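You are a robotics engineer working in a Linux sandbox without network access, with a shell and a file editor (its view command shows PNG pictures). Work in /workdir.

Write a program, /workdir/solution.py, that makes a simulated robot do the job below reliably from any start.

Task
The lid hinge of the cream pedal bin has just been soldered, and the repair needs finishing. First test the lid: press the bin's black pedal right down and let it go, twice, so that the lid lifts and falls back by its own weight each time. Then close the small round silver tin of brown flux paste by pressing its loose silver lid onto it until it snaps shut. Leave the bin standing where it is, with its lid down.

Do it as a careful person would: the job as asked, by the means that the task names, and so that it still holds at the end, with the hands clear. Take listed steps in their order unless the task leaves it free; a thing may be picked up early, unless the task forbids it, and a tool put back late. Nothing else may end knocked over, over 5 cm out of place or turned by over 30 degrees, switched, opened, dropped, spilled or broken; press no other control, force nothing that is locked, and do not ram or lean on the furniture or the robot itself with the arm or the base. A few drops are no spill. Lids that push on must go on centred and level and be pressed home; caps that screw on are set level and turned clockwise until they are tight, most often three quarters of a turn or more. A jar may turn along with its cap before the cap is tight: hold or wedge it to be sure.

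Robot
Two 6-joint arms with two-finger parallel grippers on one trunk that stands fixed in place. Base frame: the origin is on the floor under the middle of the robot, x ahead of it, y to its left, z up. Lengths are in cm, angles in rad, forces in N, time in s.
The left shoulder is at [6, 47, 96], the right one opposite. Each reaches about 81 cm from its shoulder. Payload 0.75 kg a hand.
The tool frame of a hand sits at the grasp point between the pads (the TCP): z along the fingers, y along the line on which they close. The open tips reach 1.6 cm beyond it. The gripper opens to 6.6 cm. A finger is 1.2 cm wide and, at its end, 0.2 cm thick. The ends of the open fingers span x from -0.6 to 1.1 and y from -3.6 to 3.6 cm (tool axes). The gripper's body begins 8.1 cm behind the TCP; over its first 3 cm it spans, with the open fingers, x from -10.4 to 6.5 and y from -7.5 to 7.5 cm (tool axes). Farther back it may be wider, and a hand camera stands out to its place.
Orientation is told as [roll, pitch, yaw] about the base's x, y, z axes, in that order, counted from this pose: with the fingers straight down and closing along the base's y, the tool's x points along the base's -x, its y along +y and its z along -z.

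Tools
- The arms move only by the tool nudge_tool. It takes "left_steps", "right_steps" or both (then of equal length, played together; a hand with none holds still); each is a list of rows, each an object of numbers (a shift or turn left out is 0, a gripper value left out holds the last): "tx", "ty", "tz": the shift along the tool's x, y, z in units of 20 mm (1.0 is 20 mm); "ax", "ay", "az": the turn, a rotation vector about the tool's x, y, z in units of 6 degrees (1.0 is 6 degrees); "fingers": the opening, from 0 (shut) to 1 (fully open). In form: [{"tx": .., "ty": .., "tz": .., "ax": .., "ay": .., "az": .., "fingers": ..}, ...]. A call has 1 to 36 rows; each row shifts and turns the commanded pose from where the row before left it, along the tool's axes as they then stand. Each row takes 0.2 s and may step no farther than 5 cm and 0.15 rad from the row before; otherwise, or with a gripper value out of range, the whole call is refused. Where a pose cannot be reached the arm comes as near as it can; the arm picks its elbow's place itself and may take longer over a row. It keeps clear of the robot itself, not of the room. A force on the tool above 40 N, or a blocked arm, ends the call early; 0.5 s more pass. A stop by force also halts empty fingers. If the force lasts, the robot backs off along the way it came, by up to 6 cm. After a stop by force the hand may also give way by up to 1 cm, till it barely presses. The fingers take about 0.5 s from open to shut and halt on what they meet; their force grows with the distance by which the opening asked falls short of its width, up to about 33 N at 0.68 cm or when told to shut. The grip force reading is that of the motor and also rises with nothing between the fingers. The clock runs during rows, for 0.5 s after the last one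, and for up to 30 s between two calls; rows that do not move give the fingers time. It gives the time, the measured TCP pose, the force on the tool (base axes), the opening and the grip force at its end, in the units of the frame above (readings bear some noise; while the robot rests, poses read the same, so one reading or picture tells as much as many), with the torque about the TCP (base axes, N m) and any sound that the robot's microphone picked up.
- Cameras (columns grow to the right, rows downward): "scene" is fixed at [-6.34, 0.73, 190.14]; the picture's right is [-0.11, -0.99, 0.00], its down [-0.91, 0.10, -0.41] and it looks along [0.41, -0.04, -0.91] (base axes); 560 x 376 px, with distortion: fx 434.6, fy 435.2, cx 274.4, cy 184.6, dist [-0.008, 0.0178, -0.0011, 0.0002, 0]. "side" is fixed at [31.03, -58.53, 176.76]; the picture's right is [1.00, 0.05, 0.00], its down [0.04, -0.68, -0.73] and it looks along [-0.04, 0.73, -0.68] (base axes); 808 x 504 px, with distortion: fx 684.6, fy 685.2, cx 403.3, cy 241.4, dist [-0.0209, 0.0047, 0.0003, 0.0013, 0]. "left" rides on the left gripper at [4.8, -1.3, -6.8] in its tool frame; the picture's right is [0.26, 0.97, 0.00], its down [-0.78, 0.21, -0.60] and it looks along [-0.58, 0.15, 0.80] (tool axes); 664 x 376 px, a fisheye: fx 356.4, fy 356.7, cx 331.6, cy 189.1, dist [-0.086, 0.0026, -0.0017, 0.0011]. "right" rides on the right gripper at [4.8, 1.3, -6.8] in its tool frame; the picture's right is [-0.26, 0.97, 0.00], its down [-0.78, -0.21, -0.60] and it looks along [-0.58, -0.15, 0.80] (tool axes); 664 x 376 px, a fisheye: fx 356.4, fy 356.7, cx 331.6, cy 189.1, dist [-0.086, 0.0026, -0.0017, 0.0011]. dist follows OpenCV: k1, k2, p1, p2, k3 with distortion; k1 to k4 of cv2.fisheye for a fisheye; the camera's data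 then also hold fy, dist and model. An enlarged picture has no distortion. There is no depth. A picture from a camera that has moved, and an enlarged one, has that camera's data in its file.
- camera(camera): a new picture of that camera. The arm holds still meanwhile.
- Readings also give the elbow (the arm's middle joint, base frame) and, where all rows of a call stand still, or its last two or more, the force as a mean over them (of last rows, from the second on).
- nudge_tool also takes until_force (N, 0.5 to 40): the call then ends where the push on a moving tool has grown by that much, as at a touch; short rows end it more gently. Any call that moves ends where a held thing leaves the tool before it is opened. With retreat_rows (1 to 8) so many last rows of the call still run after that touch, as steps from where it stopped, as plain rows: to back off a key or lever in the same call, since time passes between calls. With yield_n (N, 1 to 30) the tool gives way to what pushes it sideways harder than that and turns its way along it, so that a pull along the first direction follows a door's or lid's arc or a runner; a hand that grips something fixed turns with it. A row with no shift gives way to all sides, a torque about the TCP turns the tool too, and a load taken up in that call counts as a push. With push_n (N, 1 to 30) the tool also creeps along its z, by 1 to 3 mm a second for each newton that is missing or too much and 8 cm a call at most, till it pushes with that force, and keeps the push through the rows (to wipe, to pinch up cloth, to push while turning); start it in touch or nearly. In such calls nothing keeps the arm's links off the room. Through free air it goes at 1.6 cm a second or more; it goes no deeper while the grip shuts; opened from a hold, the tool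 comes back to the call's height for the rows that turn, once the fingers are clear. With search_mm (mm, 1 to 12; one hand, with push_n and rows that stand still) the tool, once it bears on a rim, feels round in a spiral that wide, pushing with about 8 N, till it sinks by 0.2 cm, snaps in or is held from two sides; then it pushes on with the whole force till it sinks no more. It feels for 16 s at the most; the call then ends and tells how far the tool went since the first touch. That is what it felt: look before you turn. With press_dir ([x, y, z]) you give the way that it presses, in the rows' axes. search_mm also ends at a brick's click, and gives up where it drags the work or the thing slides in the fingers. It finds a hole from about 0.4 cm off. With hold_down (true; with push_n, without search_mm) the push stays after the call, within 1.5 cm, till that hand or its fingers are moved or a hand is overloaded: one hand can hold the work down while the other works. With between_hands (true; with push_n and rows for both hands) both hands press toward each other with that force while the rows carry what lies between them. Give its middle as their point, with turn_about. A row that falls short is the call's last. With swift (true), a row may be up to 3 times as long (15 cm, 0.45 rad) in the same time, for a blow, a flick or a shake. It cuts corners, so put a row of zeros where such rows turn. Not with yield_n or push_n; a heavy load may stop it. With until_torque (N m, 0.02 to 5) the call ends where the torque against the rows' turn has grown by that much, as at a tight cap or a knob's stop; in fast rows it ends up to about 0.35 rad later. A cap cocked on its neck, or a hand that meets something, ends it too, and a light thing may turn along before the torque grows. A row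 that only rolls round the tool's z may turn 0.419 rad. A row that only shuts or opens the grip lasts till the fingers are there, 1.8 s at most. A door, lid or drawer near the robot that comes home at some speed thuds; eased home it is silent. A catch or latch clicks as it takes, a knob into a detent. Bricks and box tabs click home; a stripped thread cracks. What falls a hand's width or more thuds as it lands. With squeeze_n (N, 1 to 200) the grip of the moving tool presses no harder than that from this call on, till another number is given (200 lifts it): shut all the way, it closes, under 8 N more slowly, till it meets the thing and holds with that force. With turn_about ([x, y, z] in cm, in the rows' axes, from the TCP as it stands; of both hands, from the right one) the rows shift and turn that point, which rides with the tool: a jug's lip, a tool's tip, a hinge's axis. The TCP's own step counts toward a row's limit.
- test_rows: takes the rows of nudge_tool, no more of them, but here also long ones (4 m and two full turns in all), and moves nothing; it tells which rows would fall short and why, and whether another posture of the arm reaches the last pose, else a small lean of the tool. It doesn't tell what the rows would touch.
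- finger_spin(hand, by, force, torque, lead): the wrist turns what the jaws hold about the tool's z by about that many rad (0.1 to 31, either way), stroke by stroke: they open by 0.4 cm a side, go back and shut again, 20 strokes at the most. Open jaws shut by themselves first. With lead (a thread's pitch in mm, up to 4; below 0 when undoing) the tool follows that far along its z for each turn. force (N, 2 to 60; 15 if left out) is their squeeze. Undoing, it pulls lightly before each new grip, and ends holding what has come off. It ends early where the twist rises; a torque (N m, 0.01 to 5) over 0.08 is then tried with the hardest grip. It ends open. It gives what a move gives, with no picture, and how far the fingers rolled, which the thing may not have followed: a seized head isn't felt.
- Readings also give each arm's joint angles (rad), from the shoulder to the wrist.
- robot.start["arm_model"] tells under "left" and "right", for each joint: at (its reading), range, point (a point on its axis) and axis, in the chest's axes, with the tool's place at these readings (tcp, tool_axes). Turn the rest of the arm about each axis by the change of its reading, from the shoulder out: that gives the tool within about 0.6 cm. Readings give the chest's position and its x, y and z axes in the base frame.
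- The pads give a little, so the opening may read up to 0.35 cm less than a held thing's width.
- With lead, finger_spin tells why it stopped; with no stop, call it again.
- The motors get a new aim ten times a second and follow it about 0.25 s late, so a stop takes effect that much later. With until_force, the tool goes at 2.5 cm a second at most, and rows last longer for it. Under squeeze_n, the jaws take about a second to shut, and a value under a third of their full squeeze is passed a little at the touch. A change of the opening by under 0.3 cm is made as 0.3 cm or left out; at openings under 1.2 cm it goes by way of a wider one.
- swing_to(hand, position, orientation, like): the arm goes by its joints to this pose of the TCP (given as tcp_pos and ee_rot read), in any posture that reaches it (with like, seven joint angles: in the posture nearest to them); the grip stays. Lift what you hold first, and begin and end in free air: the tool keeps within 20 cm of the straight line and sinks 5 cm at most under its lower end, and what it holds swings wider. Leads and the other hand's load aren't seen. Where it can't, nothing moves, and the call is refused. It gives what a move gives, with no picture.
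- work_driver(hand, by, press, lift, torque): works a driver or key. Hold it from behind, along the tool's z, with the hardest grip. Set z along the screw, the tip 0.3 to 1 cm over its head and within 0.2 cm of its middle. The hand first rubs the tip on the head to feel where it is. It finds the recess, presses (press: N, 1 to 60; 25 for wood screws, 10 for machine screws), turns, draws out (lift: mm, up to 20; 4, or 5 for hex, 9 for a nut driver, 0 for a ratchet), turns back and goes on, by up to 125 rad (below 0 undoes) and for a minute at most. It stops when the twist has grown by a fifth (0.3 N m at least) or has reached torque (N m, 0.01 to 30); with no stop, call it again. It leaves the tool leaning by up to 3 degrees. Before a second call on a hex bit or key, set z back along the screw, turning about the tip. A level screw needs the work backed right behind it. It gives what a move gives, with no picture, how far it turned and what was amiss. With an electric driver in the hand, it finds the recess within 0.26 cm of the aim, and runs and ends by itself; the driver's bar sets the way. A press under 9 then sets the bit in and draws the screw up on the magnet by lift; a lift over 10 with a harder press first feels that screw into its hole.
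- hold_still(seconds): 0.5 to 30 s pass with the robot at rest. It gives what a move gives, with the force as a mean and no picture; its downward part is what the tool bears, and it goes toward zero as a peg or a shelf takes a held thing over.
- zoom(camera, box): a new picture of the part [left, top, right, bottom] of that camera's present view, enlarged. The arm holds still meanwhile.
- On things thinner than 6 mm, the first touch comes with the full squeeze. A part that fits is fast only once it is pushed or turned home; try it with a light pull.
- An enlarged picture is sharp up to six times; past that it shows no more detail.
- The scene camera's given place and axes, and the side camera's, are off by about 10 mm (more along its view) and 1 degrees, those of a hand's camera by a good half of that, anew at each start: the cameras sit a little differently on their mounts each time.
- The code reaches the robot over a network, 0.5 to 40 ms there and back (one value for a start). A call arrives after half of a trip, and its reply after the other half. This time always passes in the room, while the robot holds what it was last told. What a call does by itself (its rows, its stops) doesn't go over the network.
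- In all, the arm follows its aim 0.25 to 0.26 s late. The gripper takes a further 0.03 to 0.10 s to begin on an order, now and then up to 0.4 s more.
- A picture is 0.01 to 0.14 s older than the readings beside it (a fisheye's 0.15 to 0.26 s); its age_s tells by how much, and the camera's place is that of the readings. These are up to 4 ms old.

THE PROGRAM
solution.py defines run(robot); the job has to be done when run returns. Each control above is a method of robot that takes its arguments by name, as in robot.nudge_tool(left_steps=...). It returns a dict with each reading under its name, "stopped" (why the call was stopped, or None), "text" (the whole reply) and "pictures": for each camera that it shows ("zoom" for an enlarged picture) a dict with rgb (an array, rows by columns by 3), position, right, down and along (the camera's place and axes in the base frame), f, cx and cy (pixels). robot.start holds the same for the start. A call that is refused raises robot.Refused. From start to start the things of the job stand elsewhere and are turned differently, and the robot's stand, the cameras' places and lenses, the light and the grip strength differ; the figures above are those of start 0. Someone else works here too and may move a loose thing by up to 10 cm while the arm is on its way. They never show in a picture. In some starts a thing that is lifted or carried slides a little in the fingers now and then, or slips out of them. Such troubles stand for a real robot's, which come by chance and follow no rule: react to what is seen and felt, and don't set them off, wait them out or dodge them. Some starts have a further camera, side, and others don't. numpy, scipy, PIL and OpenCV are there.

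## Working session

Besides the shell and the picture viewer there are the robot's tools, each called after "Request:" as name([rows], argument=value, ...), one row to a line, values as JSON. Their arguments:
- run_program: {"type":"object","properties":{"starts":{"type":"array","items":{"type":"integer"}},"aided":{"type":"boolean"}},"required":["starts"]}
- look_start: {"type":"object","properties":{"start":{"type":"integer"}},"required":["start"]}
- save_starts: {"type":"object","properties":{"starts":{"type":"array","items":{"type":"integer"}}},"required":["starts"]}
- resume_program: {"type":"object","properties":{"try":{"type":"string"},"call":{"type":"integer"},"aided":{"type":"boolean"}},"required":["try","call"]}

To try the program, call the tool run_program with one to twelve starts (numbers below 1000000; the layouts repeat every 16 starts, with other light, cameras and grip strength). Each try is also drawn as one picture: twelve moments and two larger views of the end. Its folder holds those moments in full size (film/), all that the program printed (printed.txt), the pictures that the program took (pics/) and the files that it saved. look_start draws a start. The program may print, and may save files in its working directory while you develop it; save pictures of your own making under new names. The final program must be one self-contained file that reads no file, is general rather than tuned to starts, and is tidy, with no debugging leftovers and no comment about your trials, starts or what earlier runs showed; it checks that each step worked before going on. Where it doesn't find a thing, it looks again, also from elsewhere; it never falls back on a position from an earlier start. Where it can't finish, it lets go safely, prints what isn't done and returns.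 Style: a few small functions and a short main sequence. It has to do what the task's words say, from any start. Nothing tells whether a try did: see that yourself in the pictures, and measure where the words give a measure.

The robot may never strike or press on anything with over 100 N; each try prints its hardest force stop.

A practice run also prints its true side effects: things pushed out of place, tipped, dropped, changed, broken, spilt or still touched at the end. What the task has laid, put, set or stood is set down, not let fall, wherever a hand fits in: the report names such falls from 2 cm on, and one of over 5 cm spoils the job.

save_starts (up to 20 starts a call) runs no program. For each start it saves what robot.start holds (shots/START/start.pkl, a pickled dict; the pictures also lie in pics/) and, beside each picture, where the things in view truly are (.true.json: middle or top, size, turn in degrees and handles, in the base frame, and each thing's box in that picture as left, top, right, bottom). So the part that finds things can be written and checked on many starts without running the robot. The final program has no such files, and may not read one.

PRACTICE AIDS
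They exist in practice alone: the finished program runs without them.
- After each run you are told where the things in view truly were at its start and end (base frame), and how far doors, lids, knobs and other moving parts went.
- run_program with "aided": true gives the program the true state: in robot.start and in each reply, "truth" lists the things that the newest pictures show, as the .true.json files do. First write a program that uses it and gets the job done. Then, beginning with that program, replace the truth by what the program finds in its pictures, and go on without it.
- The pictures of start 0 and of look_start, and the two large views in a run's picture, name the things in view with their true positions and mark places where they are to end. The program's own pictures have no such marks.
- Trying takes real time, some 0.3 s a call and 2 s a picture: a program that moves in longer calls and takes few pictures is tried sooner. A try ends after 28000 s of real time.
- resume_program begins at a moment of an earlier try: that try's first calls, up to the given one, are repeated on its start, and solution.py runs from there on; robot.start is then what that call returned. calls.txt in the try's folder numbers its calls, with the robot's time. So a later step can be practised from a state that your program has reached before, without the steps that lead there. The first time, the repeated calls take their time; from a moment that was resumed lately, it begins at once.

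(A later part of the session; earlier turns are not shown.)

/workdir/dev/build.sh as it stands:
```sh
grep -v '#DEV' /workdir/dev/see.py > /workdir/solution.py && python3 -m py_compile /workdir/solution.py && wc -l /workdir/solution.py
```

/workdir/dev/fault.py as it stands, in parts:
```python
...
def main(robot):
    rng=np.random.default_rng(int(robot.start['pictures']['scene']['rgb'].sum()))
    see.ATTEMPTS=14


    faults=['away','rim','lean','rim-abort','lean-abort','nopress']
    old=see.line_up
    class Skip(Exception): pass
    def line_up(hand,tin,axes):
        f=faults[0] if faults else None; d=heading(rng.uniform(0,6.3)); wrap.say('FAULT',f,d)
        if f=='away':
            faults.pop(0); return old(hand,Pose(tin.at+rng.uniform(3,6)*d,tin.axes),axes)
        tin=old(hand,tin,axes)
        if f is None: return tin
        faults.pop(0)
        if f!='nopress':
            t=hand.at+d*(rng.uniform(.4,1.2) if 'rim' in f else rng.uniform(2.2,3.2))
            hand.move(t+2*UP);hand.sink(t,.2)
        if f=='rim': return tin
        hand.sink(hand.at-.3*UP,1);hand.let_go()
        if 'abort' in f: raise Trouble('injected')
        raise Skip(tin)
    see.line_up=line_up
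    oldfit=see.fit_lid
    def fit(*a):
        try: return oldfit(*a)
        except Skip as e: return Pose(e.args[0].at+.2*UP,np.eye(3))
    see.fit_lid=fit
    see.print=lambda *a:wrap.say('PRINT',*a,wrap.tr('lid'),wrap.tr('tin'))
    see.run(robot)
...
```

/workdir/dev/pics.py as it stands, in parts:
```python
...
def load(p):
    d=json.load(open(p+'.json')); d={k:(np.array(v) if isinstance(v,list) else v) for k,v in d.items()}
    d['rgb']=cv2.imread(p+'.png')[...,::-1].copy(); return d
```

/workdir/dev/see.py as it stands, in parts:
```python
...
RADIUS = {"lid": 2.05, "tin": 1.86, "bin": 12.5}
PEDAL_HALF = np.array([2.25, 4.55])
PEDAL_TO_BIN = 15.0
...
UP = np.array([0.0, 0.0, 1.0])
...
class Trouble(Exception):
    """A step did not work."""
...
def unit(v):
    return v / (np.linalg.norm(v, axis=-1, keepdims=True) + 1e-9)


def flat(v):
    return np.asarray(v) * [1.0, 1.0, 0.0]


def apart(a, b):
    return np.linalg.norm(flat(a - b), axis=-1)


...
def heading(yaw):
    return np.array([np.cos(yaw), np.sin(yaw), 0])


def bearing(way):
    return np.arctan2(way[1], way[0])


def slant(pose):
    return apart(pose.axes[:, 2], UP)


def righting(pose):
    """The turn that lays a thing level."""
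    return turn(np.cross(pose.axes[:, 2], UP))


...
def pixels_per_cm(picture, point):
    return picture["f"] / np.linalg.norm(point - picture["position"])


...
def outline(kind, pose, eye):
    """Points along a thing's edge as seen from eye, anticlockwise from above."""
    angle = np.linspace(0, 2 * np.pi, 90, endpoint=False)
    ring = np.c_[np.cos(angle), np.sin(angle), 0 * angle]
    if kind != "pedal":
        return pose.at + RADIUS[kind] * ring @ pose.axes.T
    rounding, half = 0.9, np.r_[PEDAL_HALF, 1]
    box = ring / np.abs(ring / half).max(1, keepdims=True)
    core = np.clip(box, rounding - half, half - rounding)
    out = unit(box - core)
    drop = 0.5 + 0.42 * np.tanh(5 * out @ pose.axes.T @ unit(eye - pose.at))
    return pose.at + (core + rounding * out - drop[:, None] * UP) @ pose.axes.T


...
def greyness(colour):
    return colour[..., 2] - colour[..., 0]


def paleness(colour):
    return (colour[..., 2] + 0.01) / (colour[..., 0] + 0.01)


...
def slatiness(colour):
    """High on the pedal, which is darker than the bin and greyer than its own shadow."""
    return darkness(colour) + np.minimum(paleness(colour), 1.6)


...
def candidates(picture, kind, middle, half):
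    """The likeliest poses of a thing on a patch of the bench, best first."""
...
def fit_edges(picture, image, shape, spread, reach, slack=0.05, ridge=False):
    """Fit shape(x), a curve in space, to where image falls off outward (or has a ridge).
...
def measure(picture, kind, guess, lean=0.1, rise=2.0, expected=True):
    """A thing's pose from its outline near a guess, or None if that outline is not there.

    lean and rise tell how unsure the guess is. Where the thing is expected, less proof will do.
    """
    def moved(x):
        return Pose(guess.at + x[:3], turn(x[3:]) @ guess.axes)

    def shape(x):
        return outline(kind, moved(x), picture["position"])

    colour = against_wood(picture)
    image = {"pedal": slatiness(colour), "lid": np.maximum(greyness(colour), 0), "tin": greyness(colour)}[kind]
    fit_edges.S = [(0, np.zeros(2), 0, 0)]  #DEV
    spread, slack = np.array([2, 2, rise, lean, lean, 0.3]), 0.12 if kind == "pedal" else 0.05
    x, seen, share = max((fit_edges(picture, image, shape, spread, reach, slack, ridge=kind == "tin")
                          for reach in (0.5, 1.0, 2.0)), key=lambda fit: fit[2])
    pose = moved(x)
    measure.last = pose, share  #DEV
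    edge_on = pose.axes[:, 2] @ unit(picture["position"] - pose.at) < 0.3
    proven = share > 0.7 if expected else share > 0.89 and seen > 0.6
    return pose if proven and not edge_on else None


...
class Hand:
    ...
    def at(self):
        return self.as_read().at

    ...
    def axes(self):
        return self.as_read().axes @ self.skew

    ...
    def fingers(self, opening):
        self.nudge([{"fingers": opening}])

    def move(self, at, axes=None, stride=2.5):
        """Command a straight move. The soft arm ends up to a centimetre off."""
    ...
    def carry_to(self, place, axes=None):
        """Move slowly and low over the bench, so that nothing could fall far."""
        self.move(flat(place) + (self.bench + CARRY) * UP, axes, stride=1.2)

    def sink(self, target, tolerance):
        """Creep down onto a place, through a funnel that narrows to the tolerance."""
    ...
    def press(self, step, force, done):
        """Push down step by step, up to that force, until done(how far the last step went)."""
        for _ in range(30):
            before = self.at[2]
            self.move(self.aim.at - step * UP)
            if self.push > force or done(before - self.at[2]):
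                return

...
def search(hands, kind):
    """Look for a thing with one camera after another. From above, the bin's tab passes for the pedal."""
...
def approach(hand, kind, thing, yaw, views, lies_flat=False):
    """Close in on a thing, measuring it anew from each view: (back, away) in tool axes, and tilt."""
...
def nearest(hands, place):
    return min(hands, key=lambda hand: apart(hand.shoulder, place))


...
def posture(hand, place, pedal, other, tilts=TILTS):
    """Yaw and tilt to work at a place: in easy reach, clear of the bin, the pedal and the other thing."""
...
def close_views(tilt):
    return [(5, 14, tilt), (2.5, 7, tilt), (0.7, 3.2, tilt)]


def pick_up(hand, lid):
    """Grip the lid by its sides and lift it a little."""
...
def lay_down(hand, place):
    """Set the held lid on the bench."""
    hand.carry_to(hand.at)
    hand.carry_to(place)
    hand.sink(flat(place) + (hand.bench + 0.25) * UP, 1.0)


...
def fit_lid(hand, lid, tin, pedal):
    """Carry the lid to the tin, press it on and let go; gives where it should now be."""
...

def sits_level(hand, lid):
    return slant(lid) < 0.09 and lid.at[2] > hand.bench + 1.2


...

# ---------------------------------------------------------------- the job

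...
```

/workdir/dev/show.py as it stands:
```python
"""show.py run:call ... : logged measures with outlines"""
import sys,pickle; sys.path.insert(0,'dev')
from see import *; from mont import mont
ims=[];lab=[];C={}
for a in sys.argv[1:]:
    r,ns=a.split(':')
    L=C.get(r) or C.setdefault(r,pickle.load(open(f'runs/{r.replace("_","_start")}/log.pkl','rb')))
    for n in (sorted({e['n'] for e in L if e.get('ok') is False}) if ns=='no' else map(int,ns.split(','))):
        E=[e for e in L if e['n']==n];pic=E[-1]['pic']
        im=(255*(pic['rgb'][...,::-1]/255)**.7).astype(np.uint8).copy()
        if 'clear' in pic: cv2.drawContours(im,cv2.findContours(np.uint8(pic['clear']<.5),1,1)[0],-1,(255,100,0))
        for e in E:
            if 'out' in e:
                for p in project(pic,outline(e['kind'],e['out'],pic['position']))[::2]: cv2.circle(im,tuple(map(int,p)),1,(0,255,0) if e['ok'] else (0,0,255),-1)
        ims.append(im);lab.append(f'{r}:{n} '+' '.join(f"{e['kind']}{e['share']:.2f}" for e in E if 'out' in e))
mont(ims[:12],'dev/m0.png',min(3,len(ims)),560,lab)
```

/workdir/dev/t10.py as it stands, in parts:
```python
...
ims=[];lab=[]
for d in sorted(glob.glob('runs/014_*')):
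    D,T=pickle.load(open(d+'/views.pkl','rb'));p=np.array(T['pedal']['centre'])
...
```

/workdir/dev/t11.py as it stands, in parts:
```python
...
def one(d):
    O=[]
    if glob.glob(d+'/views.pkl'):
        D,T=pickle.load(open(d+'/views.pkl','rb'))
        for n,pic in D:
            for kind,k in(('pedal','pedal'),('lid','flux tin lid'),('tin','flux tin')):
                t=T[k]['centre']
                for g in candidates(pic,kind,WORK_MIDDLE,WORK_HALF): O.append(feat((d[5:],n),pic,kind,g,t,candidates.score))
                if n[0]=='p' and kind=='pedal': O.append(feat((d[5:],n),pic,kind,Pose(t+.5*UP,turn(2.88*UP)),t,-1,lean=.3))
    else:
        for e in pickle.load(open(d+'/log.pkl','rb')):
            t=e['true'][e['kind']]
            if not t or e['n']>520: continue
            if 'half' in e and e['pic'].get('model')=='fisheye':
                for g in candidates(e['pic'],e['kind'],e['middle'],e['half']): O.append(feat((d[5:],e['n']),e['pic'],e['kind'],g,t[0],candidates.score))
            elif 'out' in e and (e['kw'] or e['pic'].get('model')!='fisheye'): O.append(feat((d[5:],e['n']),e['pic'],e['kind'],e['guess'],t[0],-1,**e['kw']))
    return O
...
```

```bash
cd /workdir && cp dev/fallback_013.py solution.py; for s in 2 6 52; do echo "== $s"; grep -E "FAULT|PRINT|SEARCH pedal|Error" runs/015_start$s/notes.txt | cut -c1-170 | uniq -c; done; grep -hE "measure pedal" runs/015_start*/notes.txt | awk '{printf "%s%s ",$4,$5}'; echo; tail -22 runs/015_start6/notes.txt | cut -c1-200; grep -E "SEARCH|APPROACH|PRESSED" runs/015_start52/notes.txt | tail -7 | cut -c1-200
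```

```text
== 2
      1 5 SEARCH pedal [43.95 -7.97 94.5 ] [ 2.4 -2.2] ([45.5, -8.1, 94.0], -0.0)
      1 FAULT away [0.98 0.19 0. ]
      1 PRINT Trouble: the tin is not where it was seen. ([41.0, 22.9, 90.5], 1) ([35.4, 12.5, 90.8], 0)
      1 FAULT rim [-0.77 0.64 0. ]
      1 PRINT Trouble: the lid is not shut on the tin. ([34.6, 20.9, 90.7], 7) ([34.8, 12.9, 90.8], 0)
      1 FAULT lean [0.29 0.96 0. ]
      1 PRINT Trouble: the lid is not shut on the tin. ([35.2, 23.1, 90.6], 4) ([34.8, 12.8, 90.8], 0)
      1 FAULT rim-abort [0.44 0.9 0. ]
      1 PRINT Trouble: injected. ([35.2, 14.0, 91.7], 15) ([34.8, 12.9, 90.8], 0)
      1 PRINT Trouble: the lid is not shut on the tin. ([35.3, 22.2, 90.6], 3) ([34.8, 12.8, 90.8], 0)
      1 FAULT lean-abort [-0.56 -0.83 0. ]
      1 PRINT Trouble: injected. ([33.4, 10.9, 91.3], 25) ([34.8, 12.9, 90.8], 0)
      1 PRINT Trouble: the tin is not where it was seen. ([33.4, 10.9, 91.3], 25) ([34.8, 12.9, 90.8], 0)
      1 PRINT Trouble: the lid is not shut on the tin. ([33.5, 19.4, 90.7], 8) ([34.8, 13.0, 90.8], 0)
      1 FAULT nopress [0.29 0.96 0. ]
      1 PRINT Done: the bin's lid is tested twice and the tin is snapped shut. ([34.7, 13.1, 91.6], 0) ([34.7, 13.1, 90.8], 0)
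== 6
      1 8 SEARCH pedal [46.55 3.49 94.5 ] [-0.8 -2.4] ([45.5, 1.9, 94.0], -0.0)
      1 FAULT away [-0.9 0.44 0. ]
      1 PRINT Trouble: the tin is not where it was seen. ([41.1, 33.1, 90.5], 1) ([47.7, 23.2, 90.8], 0)
      1 FAULT rim [0.99 0.13 0. ]
     13 PRINT Trouble: the lid is not where it was seen. ([49.5, 22.5, 91.4], 26) ([47.3, 22.8, 90.8], 0)
      1 PRINT Not done: the tin is not snapped shut. ([49.5, 22.5, 91.4], 26) ([47.3, 22.8, 90.8], 0)
== 52
      1 5 SEARCH pedal [44.73 -3.13 94.5 ] [3.5 1. ] ([45.5, -3.1, 94.0], -0.0)
      1 PRINT Trouble: the pedal is not where it was seen. ([41.0, 28.0, 90.4], 0) ([29.2, 17.0, 90.8], 0)
      1 49 SEARCH pedal [44.76 -2.77 94.5 ] [3.6 1.3] ([45.5, -3.1, 94.0], -0.0)
      1 PRINT Trouble: the tin is not where it was seen. ([41.0, 28.0, 90.4], 0) ([28.4, 8.3, 90.8], 0)
      1 FAULT away [-0.65 0.76 0. ]
      1 PRINT Trouble: the tin is not where it was seen. ([41.1, 28.1, 90.6], 2) ([28.4, 8.3, 90.8], 0)
      1 FAULT rim [-0.26 0.97 0. ]
      1 PRINT Done: the bin's lid is tested twice and the tin is snapped shut. ([28.2, 8.7, 91.6], 0) ([28.2, 8.7, 90.8], 0)
OK0.99 OK0.98 OK0.96 OK1.0 OK0.99 OK0.99 OK1.0 OK0.93 OK0.94 no0.72 OK0.94 no0.66 no0.68 OK0.99 OK0.94 OK0.9 OK0.91 no0.73 OK0.71 no0.88 OK0.95 OK0.96 OK0.94 OK0.92 OK0.96 OK0.94 
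586 measure tin no 0.12 [61.69 12.75 92.46] [0.3 0.5] ([47.3, 22.8, 90.8], 0)
587 measure tin no 0.12 [56.9 11.78 92.38] [0.6 0.1] ([47.3, 22.8, 90.8], 0)
588 measure tin no 0.24 [ 30.03 -27.22 92.2 ] [0.2 3.9] ([47.3, 22.8, 90.8], 0)
589 measure tin OK 0.98 [52.17 24.93 95.51] [22.6 -3.8] ([47.3, 22.8, 90.8], 0)
589 SEARCH tin [52.17 23.67 91.6 ] [0. 0.] ([47.3, 22.8, 90.8], 0)
589 POSTURE [-0.51 0.3 ]
590 mv l [ 41.67 27.05 102.95] lag [-0.53 0.07 0.25] [0.1 0.7 0.7] F [-11.7 8.2 -6. ] 6.55 
592 look left mount 46 [-0.56 -0.12 0.28] skew [ 1.7 -0.4 -0.5]
592 measure lid OK 0.82 [49.89 22.84 90.8 ] [17.7 -6.8] ([49.5, 22.5, 91.4], 26)
593 mv l [45.39 24.82 97.02] lag [-0.6 -0.18 0.28] [0.2 0.7 0.2] F [-14.1 7.6 -3.7] 6.55 
595 look left mount 47 [-0.56 -0.07 0.31] skew [ 1.7 -0.4 -0.5]
595 measure lid OK 0.82 [49.59 22.83 91.53] [25.4 -4.4] ([49.5, 22.5, 91.4], 26)
596 mv l [47.7 23.57 94.67] lag [-0.48 -0.04 0.29] [0.3 0.7 0.2] F [-14.6 8.8 -2.2] 6.55 
598 look left mount 48 [-0.57 -0.1 0.28] skew [ 1.7 -0.4 -0.5]
598 measure lid no 0.68 [49.26 22.83 92.01] [26.6 -3.4] ([49.5, 22.5, 91.4], 26)
PRINT Trouble: the lid is not where it was seen. ([49.5, 22.5, 91.4], 26) ([47.3, 22.8, 90.8], 0)
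599 mv l [47.91 23.44 94.88] lag [-0.27 -0.17 0.21] [0.1 0.4 0.2] F [-14.5 8.2 -5. ] 6.55 
600 mv l [47.94 23.46 94.89] lag [-0.24 -0.15 0.22] [0.2 0.4 0.2] F [-8.6 4.9 -0.5] 6.55 
601 mv l [47.97 23.51 98.07] lag [-0.21 -0.1 -1.6 ] [1.2 2. 0.2] F [-1.2 0. -9.1] 6.55 
602 mv l [ 46.22 24.54 107.85] lag [ 0.3 -0.29 -1.49] [1.3 1.9 0.5] F [-0.1 0.5 -8.8] 6.55 
603 mv l [ 30.42 46.54 114.02] lag [ 0.42 -0.46 -0.08] [-0.6 0.3 -0. ] F [12.4 -1.3 10.3] 6.55 
PRINT Not done: the tin is not snapped shut. ([49.5, 22.5, 91.4], 26) ([47.3, 22.8, 90.8], 0)
128 APPROACH lid [41.06 28.17 90.79] [0. 0.] ([41.0, 28.0, 90.4], 0)
185 SEARCH lid [42.17 29.17 90.8 ] [0. 0.] ([40.9, 28.2, 90.4], 0)
187 SEARCH tin [29.5 9. 91.6] [0. 0.] ([28.4, 8.3, 90.8], 0)
196 APPROACH tin [28.53 8.45 91.49] [0. 0.] ([28.4, 8.3, 90.8], 0)
205 APPROACH lid [40.9 28.38 90.78] [0. 0.] ([40.9, 28.2, 90.4], 0)
262 PRESSED snap [28.5 8.53 91.25] [ 2.1 -3.7 19.2] ([45.6, -3.0, 94.0], -0.0) ([28.4, 8.3, 91.5], 0) ([28.4, 8.3, 90.8], 0)
274 APPROACH lid [28.15 8.91 91.88] [-0. 0.3] ([28.2, 8.7, 91.6], 0)
```

```bash
cd /workdir && grep -hE "measure pedal no" runs/015_start{6,52}/notes.txt | cut -c1-120; python3 dev/show.py 015_6:592,595,598,$(grep -hE "measure pedal no" runs/015_start6/notes.txt | cut -d' ' -f1 | uniq | paste -sd,) 015_52:$(grep -hE "measure pedal no" runs/015_start52/notes.txt | cut -d' ' -f1 | uniq| paste -sd,)
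```

```text
4 measure pedal no 0.88 [46.37 3.13 94.86] [-1.8 -1.1] ([45.5, 1.9, 94.0], -0.0)
14 measure pedal no 0.72 [45.48 -3.79 94.43] [4.1 1.5] ([45.5, -3.1, 94.0], -0.0)
40 measure pedal no 0.66 [45.48 -3.72 94.44] [3.6 2. ] ([45.5, -3.1, 94.0], -0.0)
40 measure pedal no 0.68 [45.44 -3.72 94.5 ] [4.4 2.5] ([45.5, -3.1, 94.0], -0.0)
83 measure pedal no 0.73 [45.48 -3.78 94.47] [3.3 1.7] ([45.6, -3.0, 94.0], -0.0)
```

View /workdir/dev/m0.png

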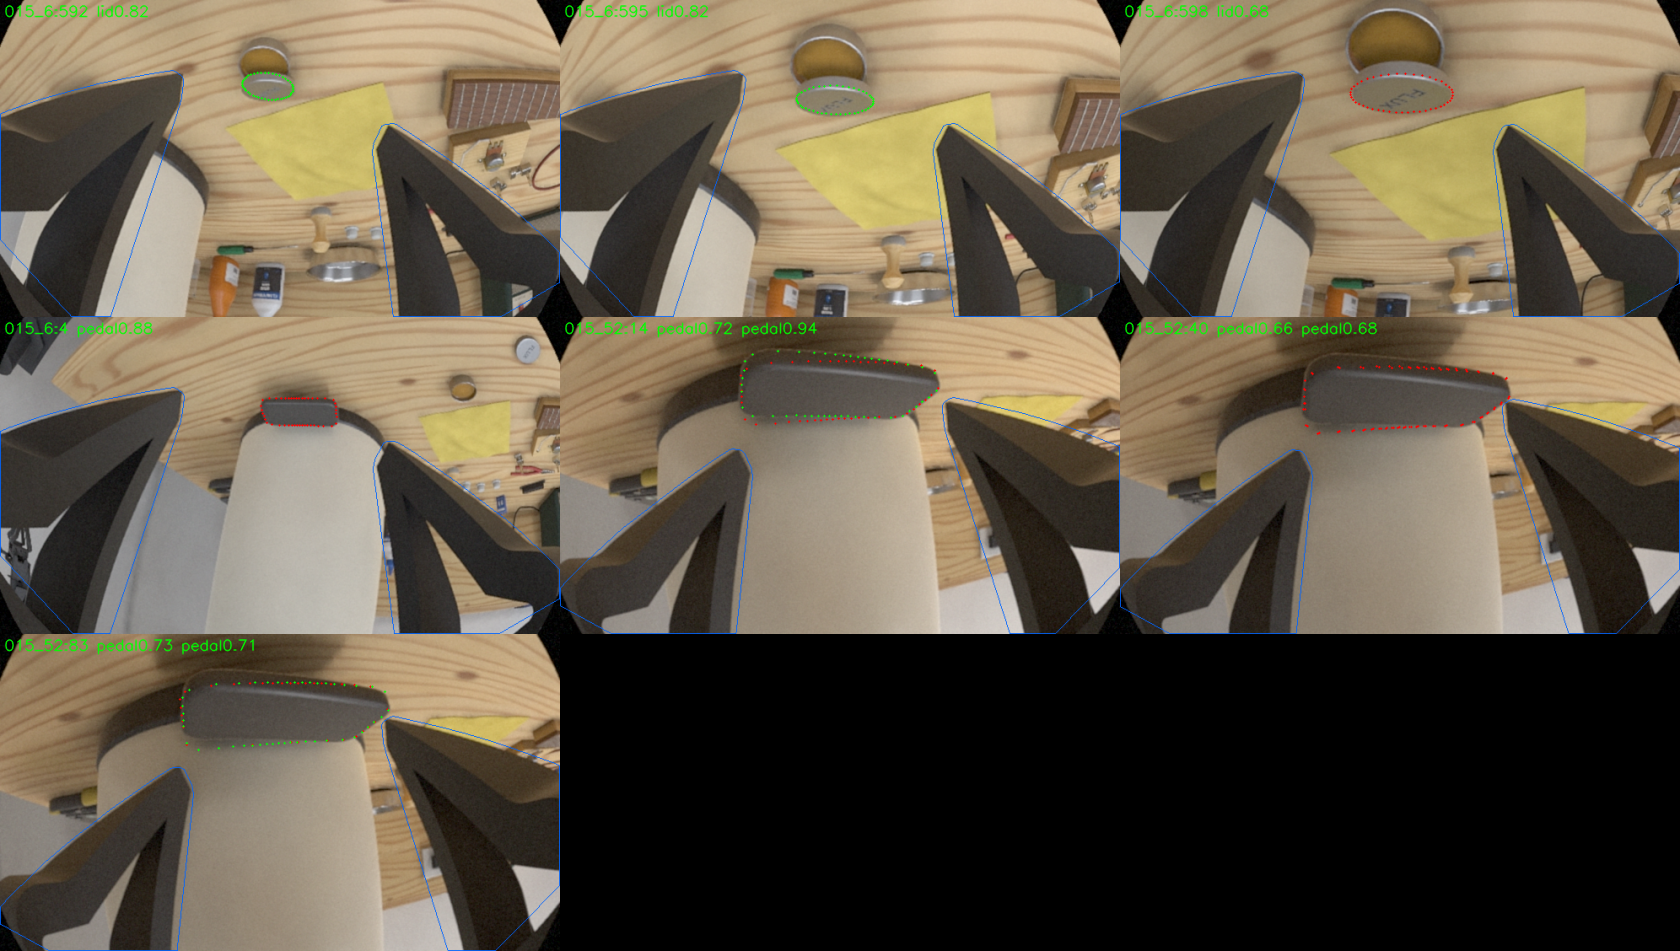

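```bash
cd /workdir && cat > dev/t14.py <<'EOF'
import sys,glob,pickle; sys.path.insert(0,'dev')
import see
from see import *
np.set_printoptions(precision=2,suppress=True,linewidth=200)
import os
if not os.path.exists('dev/ped.pkl'):
    P=[]
    for d in sorted(glob.glob('runs/014_*')):
        D,T=pickle.load(open(d+'/views.pkl','rb'));t=T['pedal']['centre']+.5*UP
        for n,pic in D:
            if n in('l0','p0','p1','p2'):
                g=next(candidates(pic,'pedal',t,(16,16)),None) if n!='p2' else last
                measure(pic,'pedal',g);last=measure.last[0];P.append((n,pic,g,t))
    for d in sorted(glob.glob('runs/015_*')):
        L={e['n']:e for e in pickle.load(open(d+'/log.pkl','rb')) if e['kind']=='pedal' and 'out' in e}
        for e in L.values():
            s=pixels_per_cm(e['pic'],e['out'].at)
            P.append(('l0' if s<10.9 else 'p0' if s<14 else 'p1' if s<20 else 'p3',e['pic'],e['guess'],e['true']['pedal'][0]+.5*UP))
    pickle.dump(P,open('dev/ped.pkl','wb'))
P=pickle.load(open('dev/ped.pkl','rb'))
src=open('dev/see.py').read()
for w,cap,drop,half in eval(sys.argv[1]):
    G={};exec(src.replace('+ np.minimum(paleness(colour), 1.6)',f'+ {w}*np.minimum(paleness(colour), {cap})').replace('0.5 + 0.42 *',drop).replace('[2.25, 4.55]',str(half)),G)
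    R={}
    for n,pic,g,t in P:
        G['measure'](pic,'pedal',g);p,q=G['measure'].last;R.setdefault(n,[]).append([q,*p.at-t])
    print(w,cap,drop,half,*[f"| {n} {np.min(v,0)[0]:.2f} {np.mean(v,0)[0]:.2f} {np.mean(v,0)[1:].round(1)}" for n,v in R.items()])
EOF
python3 dev/t14.py "[(0,1.6,'.5+.42*',[2.25,4.55]),(.4,1.6,'.5+.42*',[2.25,4.55]),(1,1.6,'.5+.42*',[2.25,4.55]),(1,1.3,'.5+.42*',[2.25,4.55]),(2,1.25,'.5+.42*',[2.25,4.55]),(1,1.6,'.3+.22*',[2.25,4.55]),(1.5,1.6,'.2+.12*',[2.2,4.5]),(2,1.5,'.2+.12*',[2.2,4.5])]"
```

```text
0 1.6 .5+.42* [2.25, 4.55] | l0 0.57 0.68 [-1.4  0.2  0.2] | p0 0.88 0.90 [-0.9 -0.3  0.6] | p1 0.88 0.90 [-0.7 -0.2  0.5] | p2 0.71 0.84 [-0.6  0.1  0.2] | p3 0.93 0.97 [ 0.  -0.5 -0.1]
0.4 1.6 .5+.42* [2.25, 4.55] | l0 0.69 0.85 [-1.1 -0.   0. ] | p0 0.90 0.93 [-0.8 -0.4  0.5] | p1 0.90 0.94 [-0.6 -0.2  0.5] | p2 0.75 0.87 [-1.   0.2  0.3] | p3 0.93 0.98 [ 0.  -0.5 -0.1]
1 1.6 .5+.42* [2.25, 4.55] | l0 0.88 0.97 [-0.8 -0.3 -0.2] | p0 0.93 0.96 [-0.8 -0.4  0.5] | p1 0.90 0.95 [-0.6 -0.2  0.5] | p2 0.83 0.92 [-0.3  0.1  0.3] | p3 0.66 0.90 [-0.  -0.4 -0. ]
1 1.3 .5+.42* [2.25, 4.55] | l0 0.80 0.86 [-1.2  0.1  0.1] | p0 0.88 0.91 [-0.9 -0.3  0.6] | p1 0.89 0.92 [-0.7 -0.2  0.6] | p2 0.77 0.87 [-0.8  0.2  0.3] | p3 0.88 0.95 [ 0.  -0.5 -0.1]
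2 1.25 .5+.42* [2.25, 4.55] | l0 0.80 0.88 [-1.3  0.1  0.2] | p0 0.90 0.92 [-1.  -0.3  0.7] | p1 0.88 0.92 [-0.7 -0.2  0.6] | p2 0.79 0.87 [-0.6  0.2  0.3] | p3 0.66 0.83 [ 0.1 -0.6 -0. ]
1 1.6 .3+.22* [2.25, 4.55] | l0 0.89 0.97 [-1.2  0.  -0. ] | p0 0.92 0.96 [-1.  -0.3  0.5] | p1 0.93 0.96 [-0.8 -0.2  0.4] | p2 0.90 0.97 [-0.4  0.2  0.2] | p3 0.62 0.84 [-0.2 -0.4 -0.1]
1.5 1.6 .2+.12* [2.2, 4.5] | l0 0.88 0.96 [-1.8  0.4  0.3] | p0 0.92 0.96 [-1.3 -0.2  0.7] | p1 0.86 0.96 [-1.  -0.2  0.6] | p2 0.77 0.95 [-0.5  0.2  0.1] | p3 0.88 0.93 [-0.2 -0.5 -0.1]
2 1.5 .2+.12* [2.2, 4.5] | l0 0.87 0.94 [-2.   0.6  0.5] | p0 0.90 0.95 [-1.4 -0.2  0.8] | p1 0.93 0.96 [-1.  -0.1  0.6] | p2 0.94 0.97 [-0.6  0.2  0.2] | p3 0.87 0.91 [-0.3 -0.5 -0.1]
```

```bash
cd /workdir && python3 - <<'EOF'
s=open('dev/see.py').read()
def rep(a,b):
    global s
    assert s.count(a)==1,(a,s.count(a)); s=s.replace(a,b)
rep('''    image = {"pedal": slatiness(colour), "lid": np.maximum(greyness(colour), 0), "tin": greyness(colour)}[kind]
''','''    looks = {"pedal": [slatiness, darkness], "lid": [silveriness], "tin": [greyness]}[kind]
''')
rep('''    x, seen, share = max((fit_edges(picture, image, shape, spread, reach, slack, ridge=kind == "tin")
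                          for reach in (0.5, 1.0, 2.0)), key=lambda fit: fit[2])
''','''    x, seen, share = max((fit_edges(picture, look(colour), shape, spread, reach, slack, ridge=kind == "tin")
                          for look, reach in product(looks, (0.5, 1.0, 2.0))), key=lambda fit: fit[2])
''')
rep('0.12 if kind == "pedal"','0.17 if kind == "pedal"')
rep('''def paleness(''','''def silveriness(colour):
    return np.maximum(greyness(colour), 0)


def paleness(''')
old=s[s.index('def sits_level'):s.index('# ---------------------------------------------------------------- the job')]
rep(old,'''def inspect_lid(hand, lid, pedal):
    """Measure a lid that may lie aslant: the hand faces it, its fingers clear of what the lid leans on."""
    for back, away, _ in close_views(0):
        yaw, tilt = posture(hand, lid.at, pedal, lid.at - 6 * flat(lid.axes[:, 2]))
        lid = approach(hand, "lid", lid, yaw, [(back, away, tilt - max(0, lid.axes[:, 2] @ heading(yaw)))])
    return lid


def sits_level(hand, lid):
    return slant(lid) < 0.09 and lid.at[2] > hand.bench + 1.2


def press_with_fingertips(hand, lid):
    middle = lid.at + 0.3 * unit(flat(hand.axes[:, 2]))
    hand.fingers(0)
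    hand.move(middle + 1.8 * UP)
    hand.sink(middle + 0.4 * UP, 0.2)
    hand.press(0.25, 26, lambda sunk: "snap" in hand.heard and sunk < 0.05)
    hand.move(middle + 5 * UP)
    hand.fingers(1)


def close_tin(hands, pedal):
    """Put the lid on the tin, unless it lies there already, and make sure that it has snapped shut."""
    lid, tin = search(hands, "lid"), search(hands, "tin")
    if lid is None:
        raise Trouble("the tin's lid is nowhere to be seen")
    hand = nearest(hands, (lid.at + (tin or lid).at) / 2)
    if tin and apart(lid.at, tin.at) > 3.5:
        lid = fit_lid(hand, lid, tin, pedal)
    lid = inspect_lid(hand, lid, pedal)
    if sits_level(hand, lid) and "snap" not in hand.heard:
        press_with_fingertips(hand, lid)
        lid = inspect_lid(hand, lid, pedal)
    if sits_level(hand, lid) and "snap" in hand.heard:
        return True
    if lid.at[2] > hand.bench + 1.2 or slant(lid) > 0.15:
        pick_up(hand, lid)
        hand.carry_to(hand.at, righting(lid) @ hand.axes)
        lay_down(hand, lid.at + [0, 8 * np.sign(lid.at[1] - pedal.at[1]), 0])
    raise Trouble("the lid is not shut on the tin")


''')
open('dev/see.py','w').write(s)
s=open('dev/fault.py').read()
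rep("faults=['away','rim','lean','rim-abort','lean-abort','nopress']","faults=['lean','rim','lean','lean','lean-abort','nopress']\n    see.work_pedal=lambda *a:True")
rep("d=heading(rng.uniform(0,6.3));","d=heading(rng.uniform(0,6.3) if len(faults)<6 else bearing(-axes[:,0])+rng.uniform(-.5,.5));")
open('dev/fault.py','w').write(s)
EOF
python3 dev/t14.py "[(1,1.6,'.5+.42*',[2.25,4.55])]"; cp dev/fault.py solution.py
```

```text
1 1.6 .5+.42* [2.25, 4.55] | l0 0.89 0.97 [-0.8 -0.3 -0.2] | p0 0.94 0.97 [-0.8 -0.4  0.4] | p1 0.96 0.98 [-0.6 -0.3  0.5] | p2 0.84 0.93 [-0.3  0.2  0.3] | p3 0.86 0.95 [-0.  -0.4 -0.1]
```

Request:
run_program(starts=[6,49,51], aided=true)

```text
start 6: the program ran to its end; ended at 667 s after 883 calls; force stops 0; side effects: none; picture: runs/016_start6/film.png
truly, at the start (base frame, cm): pedal middle [45.5, 1.9, 94.0], turned to -0.0 degrees (shut 0.0, open 6.0); flux tin middle [47.7, 23.2, 90.8], turned 52.0 degrees; flux tin lid middle [41.0, 33.0, 90.4], turned -90.0 degrees; yellow polishing cloth middle [60.3, 25.7, 90.2], its own corners [[51.3, 31.6, 90.2], [54.2, 16.5, 90.3], [69.0, 20.3, 90.4], [66.3, 34.9, 90.3]], 97% lying open; potentiometer wiring jig middle [61.5, 45.0, 91.6], turned -81.0 degrees
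truly, at the end (base frame, cm): pedal middle [45.5, 1.9, 94.0], turned to -0.0 degrees (shut 0.0, open 6.0); flux tin middle [47.7, 23.2, 90.8], turned 52.0 degrees; loose guitar neck middle [52.4, 66.5, 91.2], turned -89.0 degrees; white jig wire middle [59.9, 41.3, 92.0], turned to 12.0 degrees (shut -8.0, open 22.0); flux tin lid middle [49.4, 22.0, 91.4], turned -103.0 degrees; potentiometer wiring jig middle [61.5, 45.0, 91.6], turned -81.0 degrees; yellow polishing cloth middle [60.3, 25.7, 90.2], its own corners [[51.3, 31.6, 90.2], [54.2, 16.5, 90.3], [69.0, 20.3, 90.4], [66.3, 34.9, 90.3]], 97% lying open; spare machine head middle [67.9, 53.5, 91.7], turned -70.0 degrees
truly, parts that move: pedal turns from 0 (shut) to 6 (open) degrees: -0 at the start, -0 to -0 on the way, -0 at the end; pedal bin lid turns from 0 (shut) to 94 (open) degrees: -0 at the start, -0 to -0 on the way, -0 at the end; white jig wire turns from -8 (shut) to 22 (open) degrees: 12 at the start, 12 to 12 on the way, 12 at the end; red pliers handle turns from 0 (shut) to 32 (open) degrees: -0 at the start, -0 to -0 on the way, -0 at the end

start 49: the program ran to its end; ended at 701 s after 855 calls; force stops 0; side effects: none; picture: runs/016_start49/film.png
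truly, at the start (base frame, cm): pedal middle [45.5, -3.1, 94.0], turned to -0.0 degrees (shut 0.0, open 6.0); flux tin middle [28.4, 17.5, 90.8], turned 101.0 degrees; flux tin lid middle [41.0, 28.0, 90.4], turned -90.0 degrees; pedal bin middle [60.0, -7.0, 107.3], turned -105.0 degrees; pedal bin lid middle [59.9, -7.0, 126.4], turned to -0.0 degrees (shut 0.0, open 94.0); white jig wire middle [59.9, 36.3, 92.0], turned to 12.0 degrees (shut -8.0, open 22.0); yellow polishing cloth middle [60.3, 20.7, 90.2], its own corners [[51.3, 26.6, 90.2], [54.3, 11.4, 90.3], [69.0, 15.3, 90.4], [66.3, 29.9, 90.3]], 97% lying open; potentiometer wiring jig middle [61.5, 40.0, 91.6], turned -81.0 degrees; loose guitar neck middle [52.4, 61.5, 91.2], turned -89.0 degrees
truly, at the end (base frame, cm): pedal middle [45.5, -3.1, 94.0], turned to -0.0 degrees (shut 0.0, open 6.0); flux tin middle [27.7, 18.5, 90.8], turned 100.0 degrees; loose guitar neck middle [52.4, 61.5, 91.2], turned -89.0 degrees; flux tin lid middle [29.9, 19.0, 91.4], turned -115.0 degrees; white jig wire middle [59.9, 36.3, 92.0], turned to 12.0 degrees (shut -8.0, open 22.0); potentiometer wiring jig middle [61.5, 40.0, 91.6], turned -81.0 degrees; spare machine head middle [67.9, 48.5, 91.7], turned -70.0 degrees
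truly, parts that move: pedal turns from 0 (shut) to 6 (open) degrees: -0 at the start, -0 to -0 on the way, -0 at the end; pedal bin lid turns from 0 (shut) to 94 (open) degrees: -0 at the start, -0 to -0 on the way, -0 at the end; white jig wire turns from -8 (shut) to 22 (open) degrees: 12 at the start, 12 to 12 on the way, 12 at the end; red pliers handle turns from 0 (shut) to 32 (open) degrees: -0 at the start, -0 to -0 on the way, -0 at the end

start 51: the program ran to its end; ended at 618 s after 710 calls; force stops 0; side effects: none; picture: runs/016_start51/film.png
truly, at the start (base frame, cm): pedal middle [50.5, -8.1, 94.0], turned to -0.0 degrees (shut 0.0, open 6.0); flux tin middle [41.8, 7.8, 90.8], turned 98.0 degrees; flux tin lid middle [46.0, 23.0, 90.4], turned -90.0 degrees; white jig wire middle [64.9, 31.3, 92.0], turned to 12.0 degrees (shut -8.0, open 22.0); yellow polishing cloth middle [65.3, 15.7, 90.2], its own corners [[56.3, 21.6, 90.2], [59.2, 6.5, 90.3], [74.0, 10.3, 90.4], [71.3, 24.9, 90.3]], 97% lying open; potentiometer wiring jig middle [66.5, 35.0, 91.6], turned -81.0 degrees; loose guitar neck middle [57.4, 56.5, 91.2], turned -89.0 degrees; spare machine head middle [73.6, 28.0, 91.7], turned -150.0 degrees
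truly, at the end (base frame, cm): pedal middle [50.5, -8.1, 94.0], turned to -0.0 degrees (shut 0.0, open 6.0); flux tin middle [41.7, 7.9, 90.8], turned 98.0 degrees; loose guitar neck middle [57.4, 56.5, 91.2], turned -89.0 degrees; white jig wire middle [64.9, 31.3, 92.0], turned to 12.0 degrees (shut -8.0, open 22.0)
truly, parts that move: pedal turns from 0 (shut) to 6 (open) degrees: -0 at the start, -0 to -0 on the way, -0 at the end; white jig wire turns from -8 (shut) to 22 (open) degrees: 12 at the start, 12 to 12 on the way, 12 at the end; pedal bin lid turns from 0 (shut) to 94 (open) degrees: -0 at the start, -0 to -0 on the way, -0 at the end; red pliers handle turns from 0 (shut) to 32 (open) degrees: -0 at the start, -0 to -0 on the way, -0 at the end
```

```bash
cd /workdir && cp dev/fallback_013.py solution.py; for s in 6 49 51; do echo "== $s"; grep -E "FAULT|PRINT|Error" runs/016_start$s/notes.txt | cut -c1-170 | uniq -c; done; grep -hE "measure pedal" runs/016_start*/notes.txt | awk '{printf "%s%s ",$4,$5}'
```

```text
== 6
      1 FAULT lean [ 0.81 -0.58 0. ]
      1 PRINT Trouble: the lid is not where it was seen. ([49.4, 22.0, 91.4], 28) ([47.7, 23.2, 90.8], 0)
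     13 PRINT Trouble: the tin's lid is nowhere to be seen. ([49.4, 22.0, 91.4], 28) ([47.7, 23.2, 90.8], 0)
      1 PRINT Not done: the tin is not snapped shut. ([49.4, 22.0, 91.4], 28) ([47.7, 23.2, 90.8], 0)
== 49
      1 FAULT lean [ 0.66 -0.75 0. ]
      1 PRINT Trouble: the lid is not shut on the tin. ([30.0, 15.6, 91.3], 26) ([28.3, 17.6, 90.8], 0)
      1 PRINT Trouble: the lid is not shut on the tin. ([29.6, 23.7, 90.6], 3) ([28.2, 17.7, 90.8], 0)
      1 FAULT rim [ 0.82 -0.57 0. ]
      1 PRINT Trouble: the lid is not shut on the tin. ([28.7, 25.1, 90.6], 3) ([27.7, 18.5, 90.8], 0)
      1 FAULT lean [0.94 0.33 0. ]
      1 PRINT Trouble: the lid is not shut on the tin. ([29.9, 19.0, 91.4], 26) ([27.7, 18.5, 90.8], 0)
      1 PRINT Trouble: the lid is not where it was seen. ([29.9, 19.0, 91.4], 26) ([27.7, 18.5, 90.8], 0)
      1 PRINT Trouble: the lid is not shut on the tin. ([29.9, 19.0, 91.4], 26) ([27.7, 18.5, 90.8], 0)
      3 PRINT Trouble: the lid is not where it was seen. ([29.9, 19.0, 91.4], 26) ([27.7, 18.5, 90.8], 0)
      1 PRINT Trouble: the tin is not where it was seen. ([29.9, 19.0, 91.4], 26) ([27.7, 18.5, 90.8], 0)
      3 PRINT Trouble: the lid is not where it was seen. ([29.9, 19.0, 91.4], 26) ([27.7, 18.5, 90.8], 0)
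      1 PRINT Trouble: the tin is not where it was seen. ([29.9, 19.0, 91.4], 26) ([27.7, 18.5, 90.8], 0)
      1 PRINT Not done: the tin is not snapped shut. ([29.9, 19.0, 91.4], 26) ([27.7, 18.5, 90.8], 0)
== 51
      1 FAULT lean [ 0.45 -0.89 0. ]
      2 PRINT Trouble: the lid is not where it was seen. ([42.6, 5.8, 91.4], 27) ([41.7, 7.9, 90.8], 0)
      2 PRINT Trouble: the tin is not where it was seen. ([42.6, 5.8, 91.4], 27) ([41.7, 7.9, 90.8], 0)
     10 PRINT Trouble: the lid is not where it was seen. ([42.6, 5.8, 91.4], 27) ([41.7, 7.9, 90.8], 0)
      1 PRINT Not done: the tin is not snapped shut. ([42.6, 5.8, 91.4], 27) ([41.7, 7.9, 90.8], 0)
OK0.99 OK0.99 OK0.99 OK0.94 OK0.9 no0.88 OK0.89 OK0.97 OK1.0 OK0.99 OK0.99 OK0.99 OK0.99 OK0.92 OK0.96 OK0.98 OK0.99 OK1.0 OK1.0 
```

```bash
cd /workdir && A=""; for s in 6 49 51; do echo == $s; n=$(grep -n "FAULT lean" runs/016_start$s/notes.txt | tail -1 | cut -d: -f1); tail -n +$n runs/016_start$s/notes.txt | grep -E "measure lid|POSTURE" | sed -n 3,14p | cut -c1-110;  A="$A 016_$s:$(tail -n +$n runs/016_start$s/notes.txt | grep -E "measure lid" | cut -d' ' -f1 | uniq | sed -n 3,5p | paste -sd,)"; done; python3 dev/show.py $A
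```

```text
== 6
99 POSTURE [-0.52 0.3 ]
102 measure lid no 0.69 [48.76 23.37 91.69] [ 28.5 -22.3] ([49.4, 22.0, 91.4], 28)
105 measure lid no 0.42 [ 50.72 -47.26 91.04] [ 4. -6.2] ([49.4, 22.0, 91.4], 28)
106 measure lid no 0.26 [47.19 3.57 90.79] [1.5 2.8] ([49.4, 22.0, 91.4], 28)
107 measure lid no 0.4 [ 55.5 -49.75 90.91] [ 6.2 -1.4] ([49.4, 22.0, 91.4], 28)
108 measure lid no 0.36 [15.65 51.17 91.37] [-0.3 -1.4] ([49.4, 22.0, 91.4], 28)
109 measure lid no 0.41 [ 43.38 -43.67 91.96] [-10.3 -4.8] ([49.4, 22.0, 91.4], 28)
111 measure lid no 0.2 [22.79 40.82 90.86] [-3.6 4.1] ([49.4, 22.0, 91.4], 28)
112 measure lid no 0.31 [21.67 45.21 91.32] [-5.3 0. ] ([49.4, 22.0, 91.4], 28)
113 measure lid no 0.26 [21.62 50.98 91.38] [-3.6 -1.4] ([49.4, 22.0, 91.4], 28)
114 measure lid no 0.33 [43.28 -3.14 91.08] [-0.8 -3. ] ([49.4, 22.0, 91.4], 28)
115 measure lid no 0.3 [17.81 41.47 90.76] [-5.9 8.6] ([49.4, 22.0, 91.4], 28)
== 49
405 POSTURE [-0.92 0.3 ]
408 measure lid no 0.15 [15.56 7.77 90.12] [1.4 1.9] ([29.9, 19.0, 91.4], 26)
408 measure lid OK 0.76 [27.54 18.29 90.9 ] [0.3 1.2] ([29.9, 19.0, 91.4], 26)
408 POSTURE [-0.93 0.3 ]
411 measure lid no 0.23 [16.79 15.34 91.71] [-0.4 2.4] ([29.9, 19.0, 91.4], 26)
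411 measure lid no 0.2 [16.86 9.46 90.78] [-0.7 4.6] ([29.9, 19.0, 91.4], 26)
411 measure lid OK 0.71 [27.86 18.34 90.91] [-0.4 0.4] ([29.9, 19.0, 91.4], 26)
411 POSTURE [-0.92 0.3 ]
414 measure lid no 0.26 [18.47 14.32 93.49] [2.1 8.6] ([29.9, 19.0, 91.4], 26)
414 measure lid no 0.21 [18.23 14.58 92.65] [3.2 3.2] ([29.9, 19.0, 91.4], 26)
414 measure lid OK 0.72 [27.94 18.36 91.1 ] [ 0. -0.] ([29.9, 19.0, 91.4], 26)
421 measure lid OK 1.0 [28.98 18.28 92.61] [ -8.8 -13.9] ([29.9, 19.0, 91.4], 26)
== 51
103 POSTURE [-0.84 0.3 ]
106 measure lid OK 0.8 [41.49 7.02 91.24] [ 0.7 -2.6] ([42.6, 5.8, 91.4], 27)
106 POSTURE [-0.84 0.3 ]
109 measure lid OK 0.76 [41.76 6.98 91.07] [ 0.6 -3. ] ([42.6, 5.8, 91.4], 27)
109 POSTURE [-0.84 0.3 ]
112 measure lid no 0.61 [41.89 7. 90.91] [ 2.9 -3.8] ([42.6, 5.8, 91.4], 27)
119 measure lid no 0.26 [15.69 54.05 90.54] [-0.3 2.8] ([42.6, 5.8, 91.4], 27)
120 measure lid OK 1.0 [42.57 4.51 92.96] [ 8.3 -19.3] ([42.6, 5.8, 91.4], 27)
136 POSTURE [-0.85 0.3 ]
139 measure lid no 0.68 [42.59 4.7 90.59] [ 11.4 -13.5] ([42.6, 5.8, 91.4], 27)
142 measure lid no 0.21 [15.67 53.81 90.93] [0.6 0. ] ([42.6, 5.8, 91.4], 27)
143 measure lid OK 1.0 [42.57 4.51 92.98] [ 8.3 -19.4] ([42.6, 5.8, 91.4], 27)
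```

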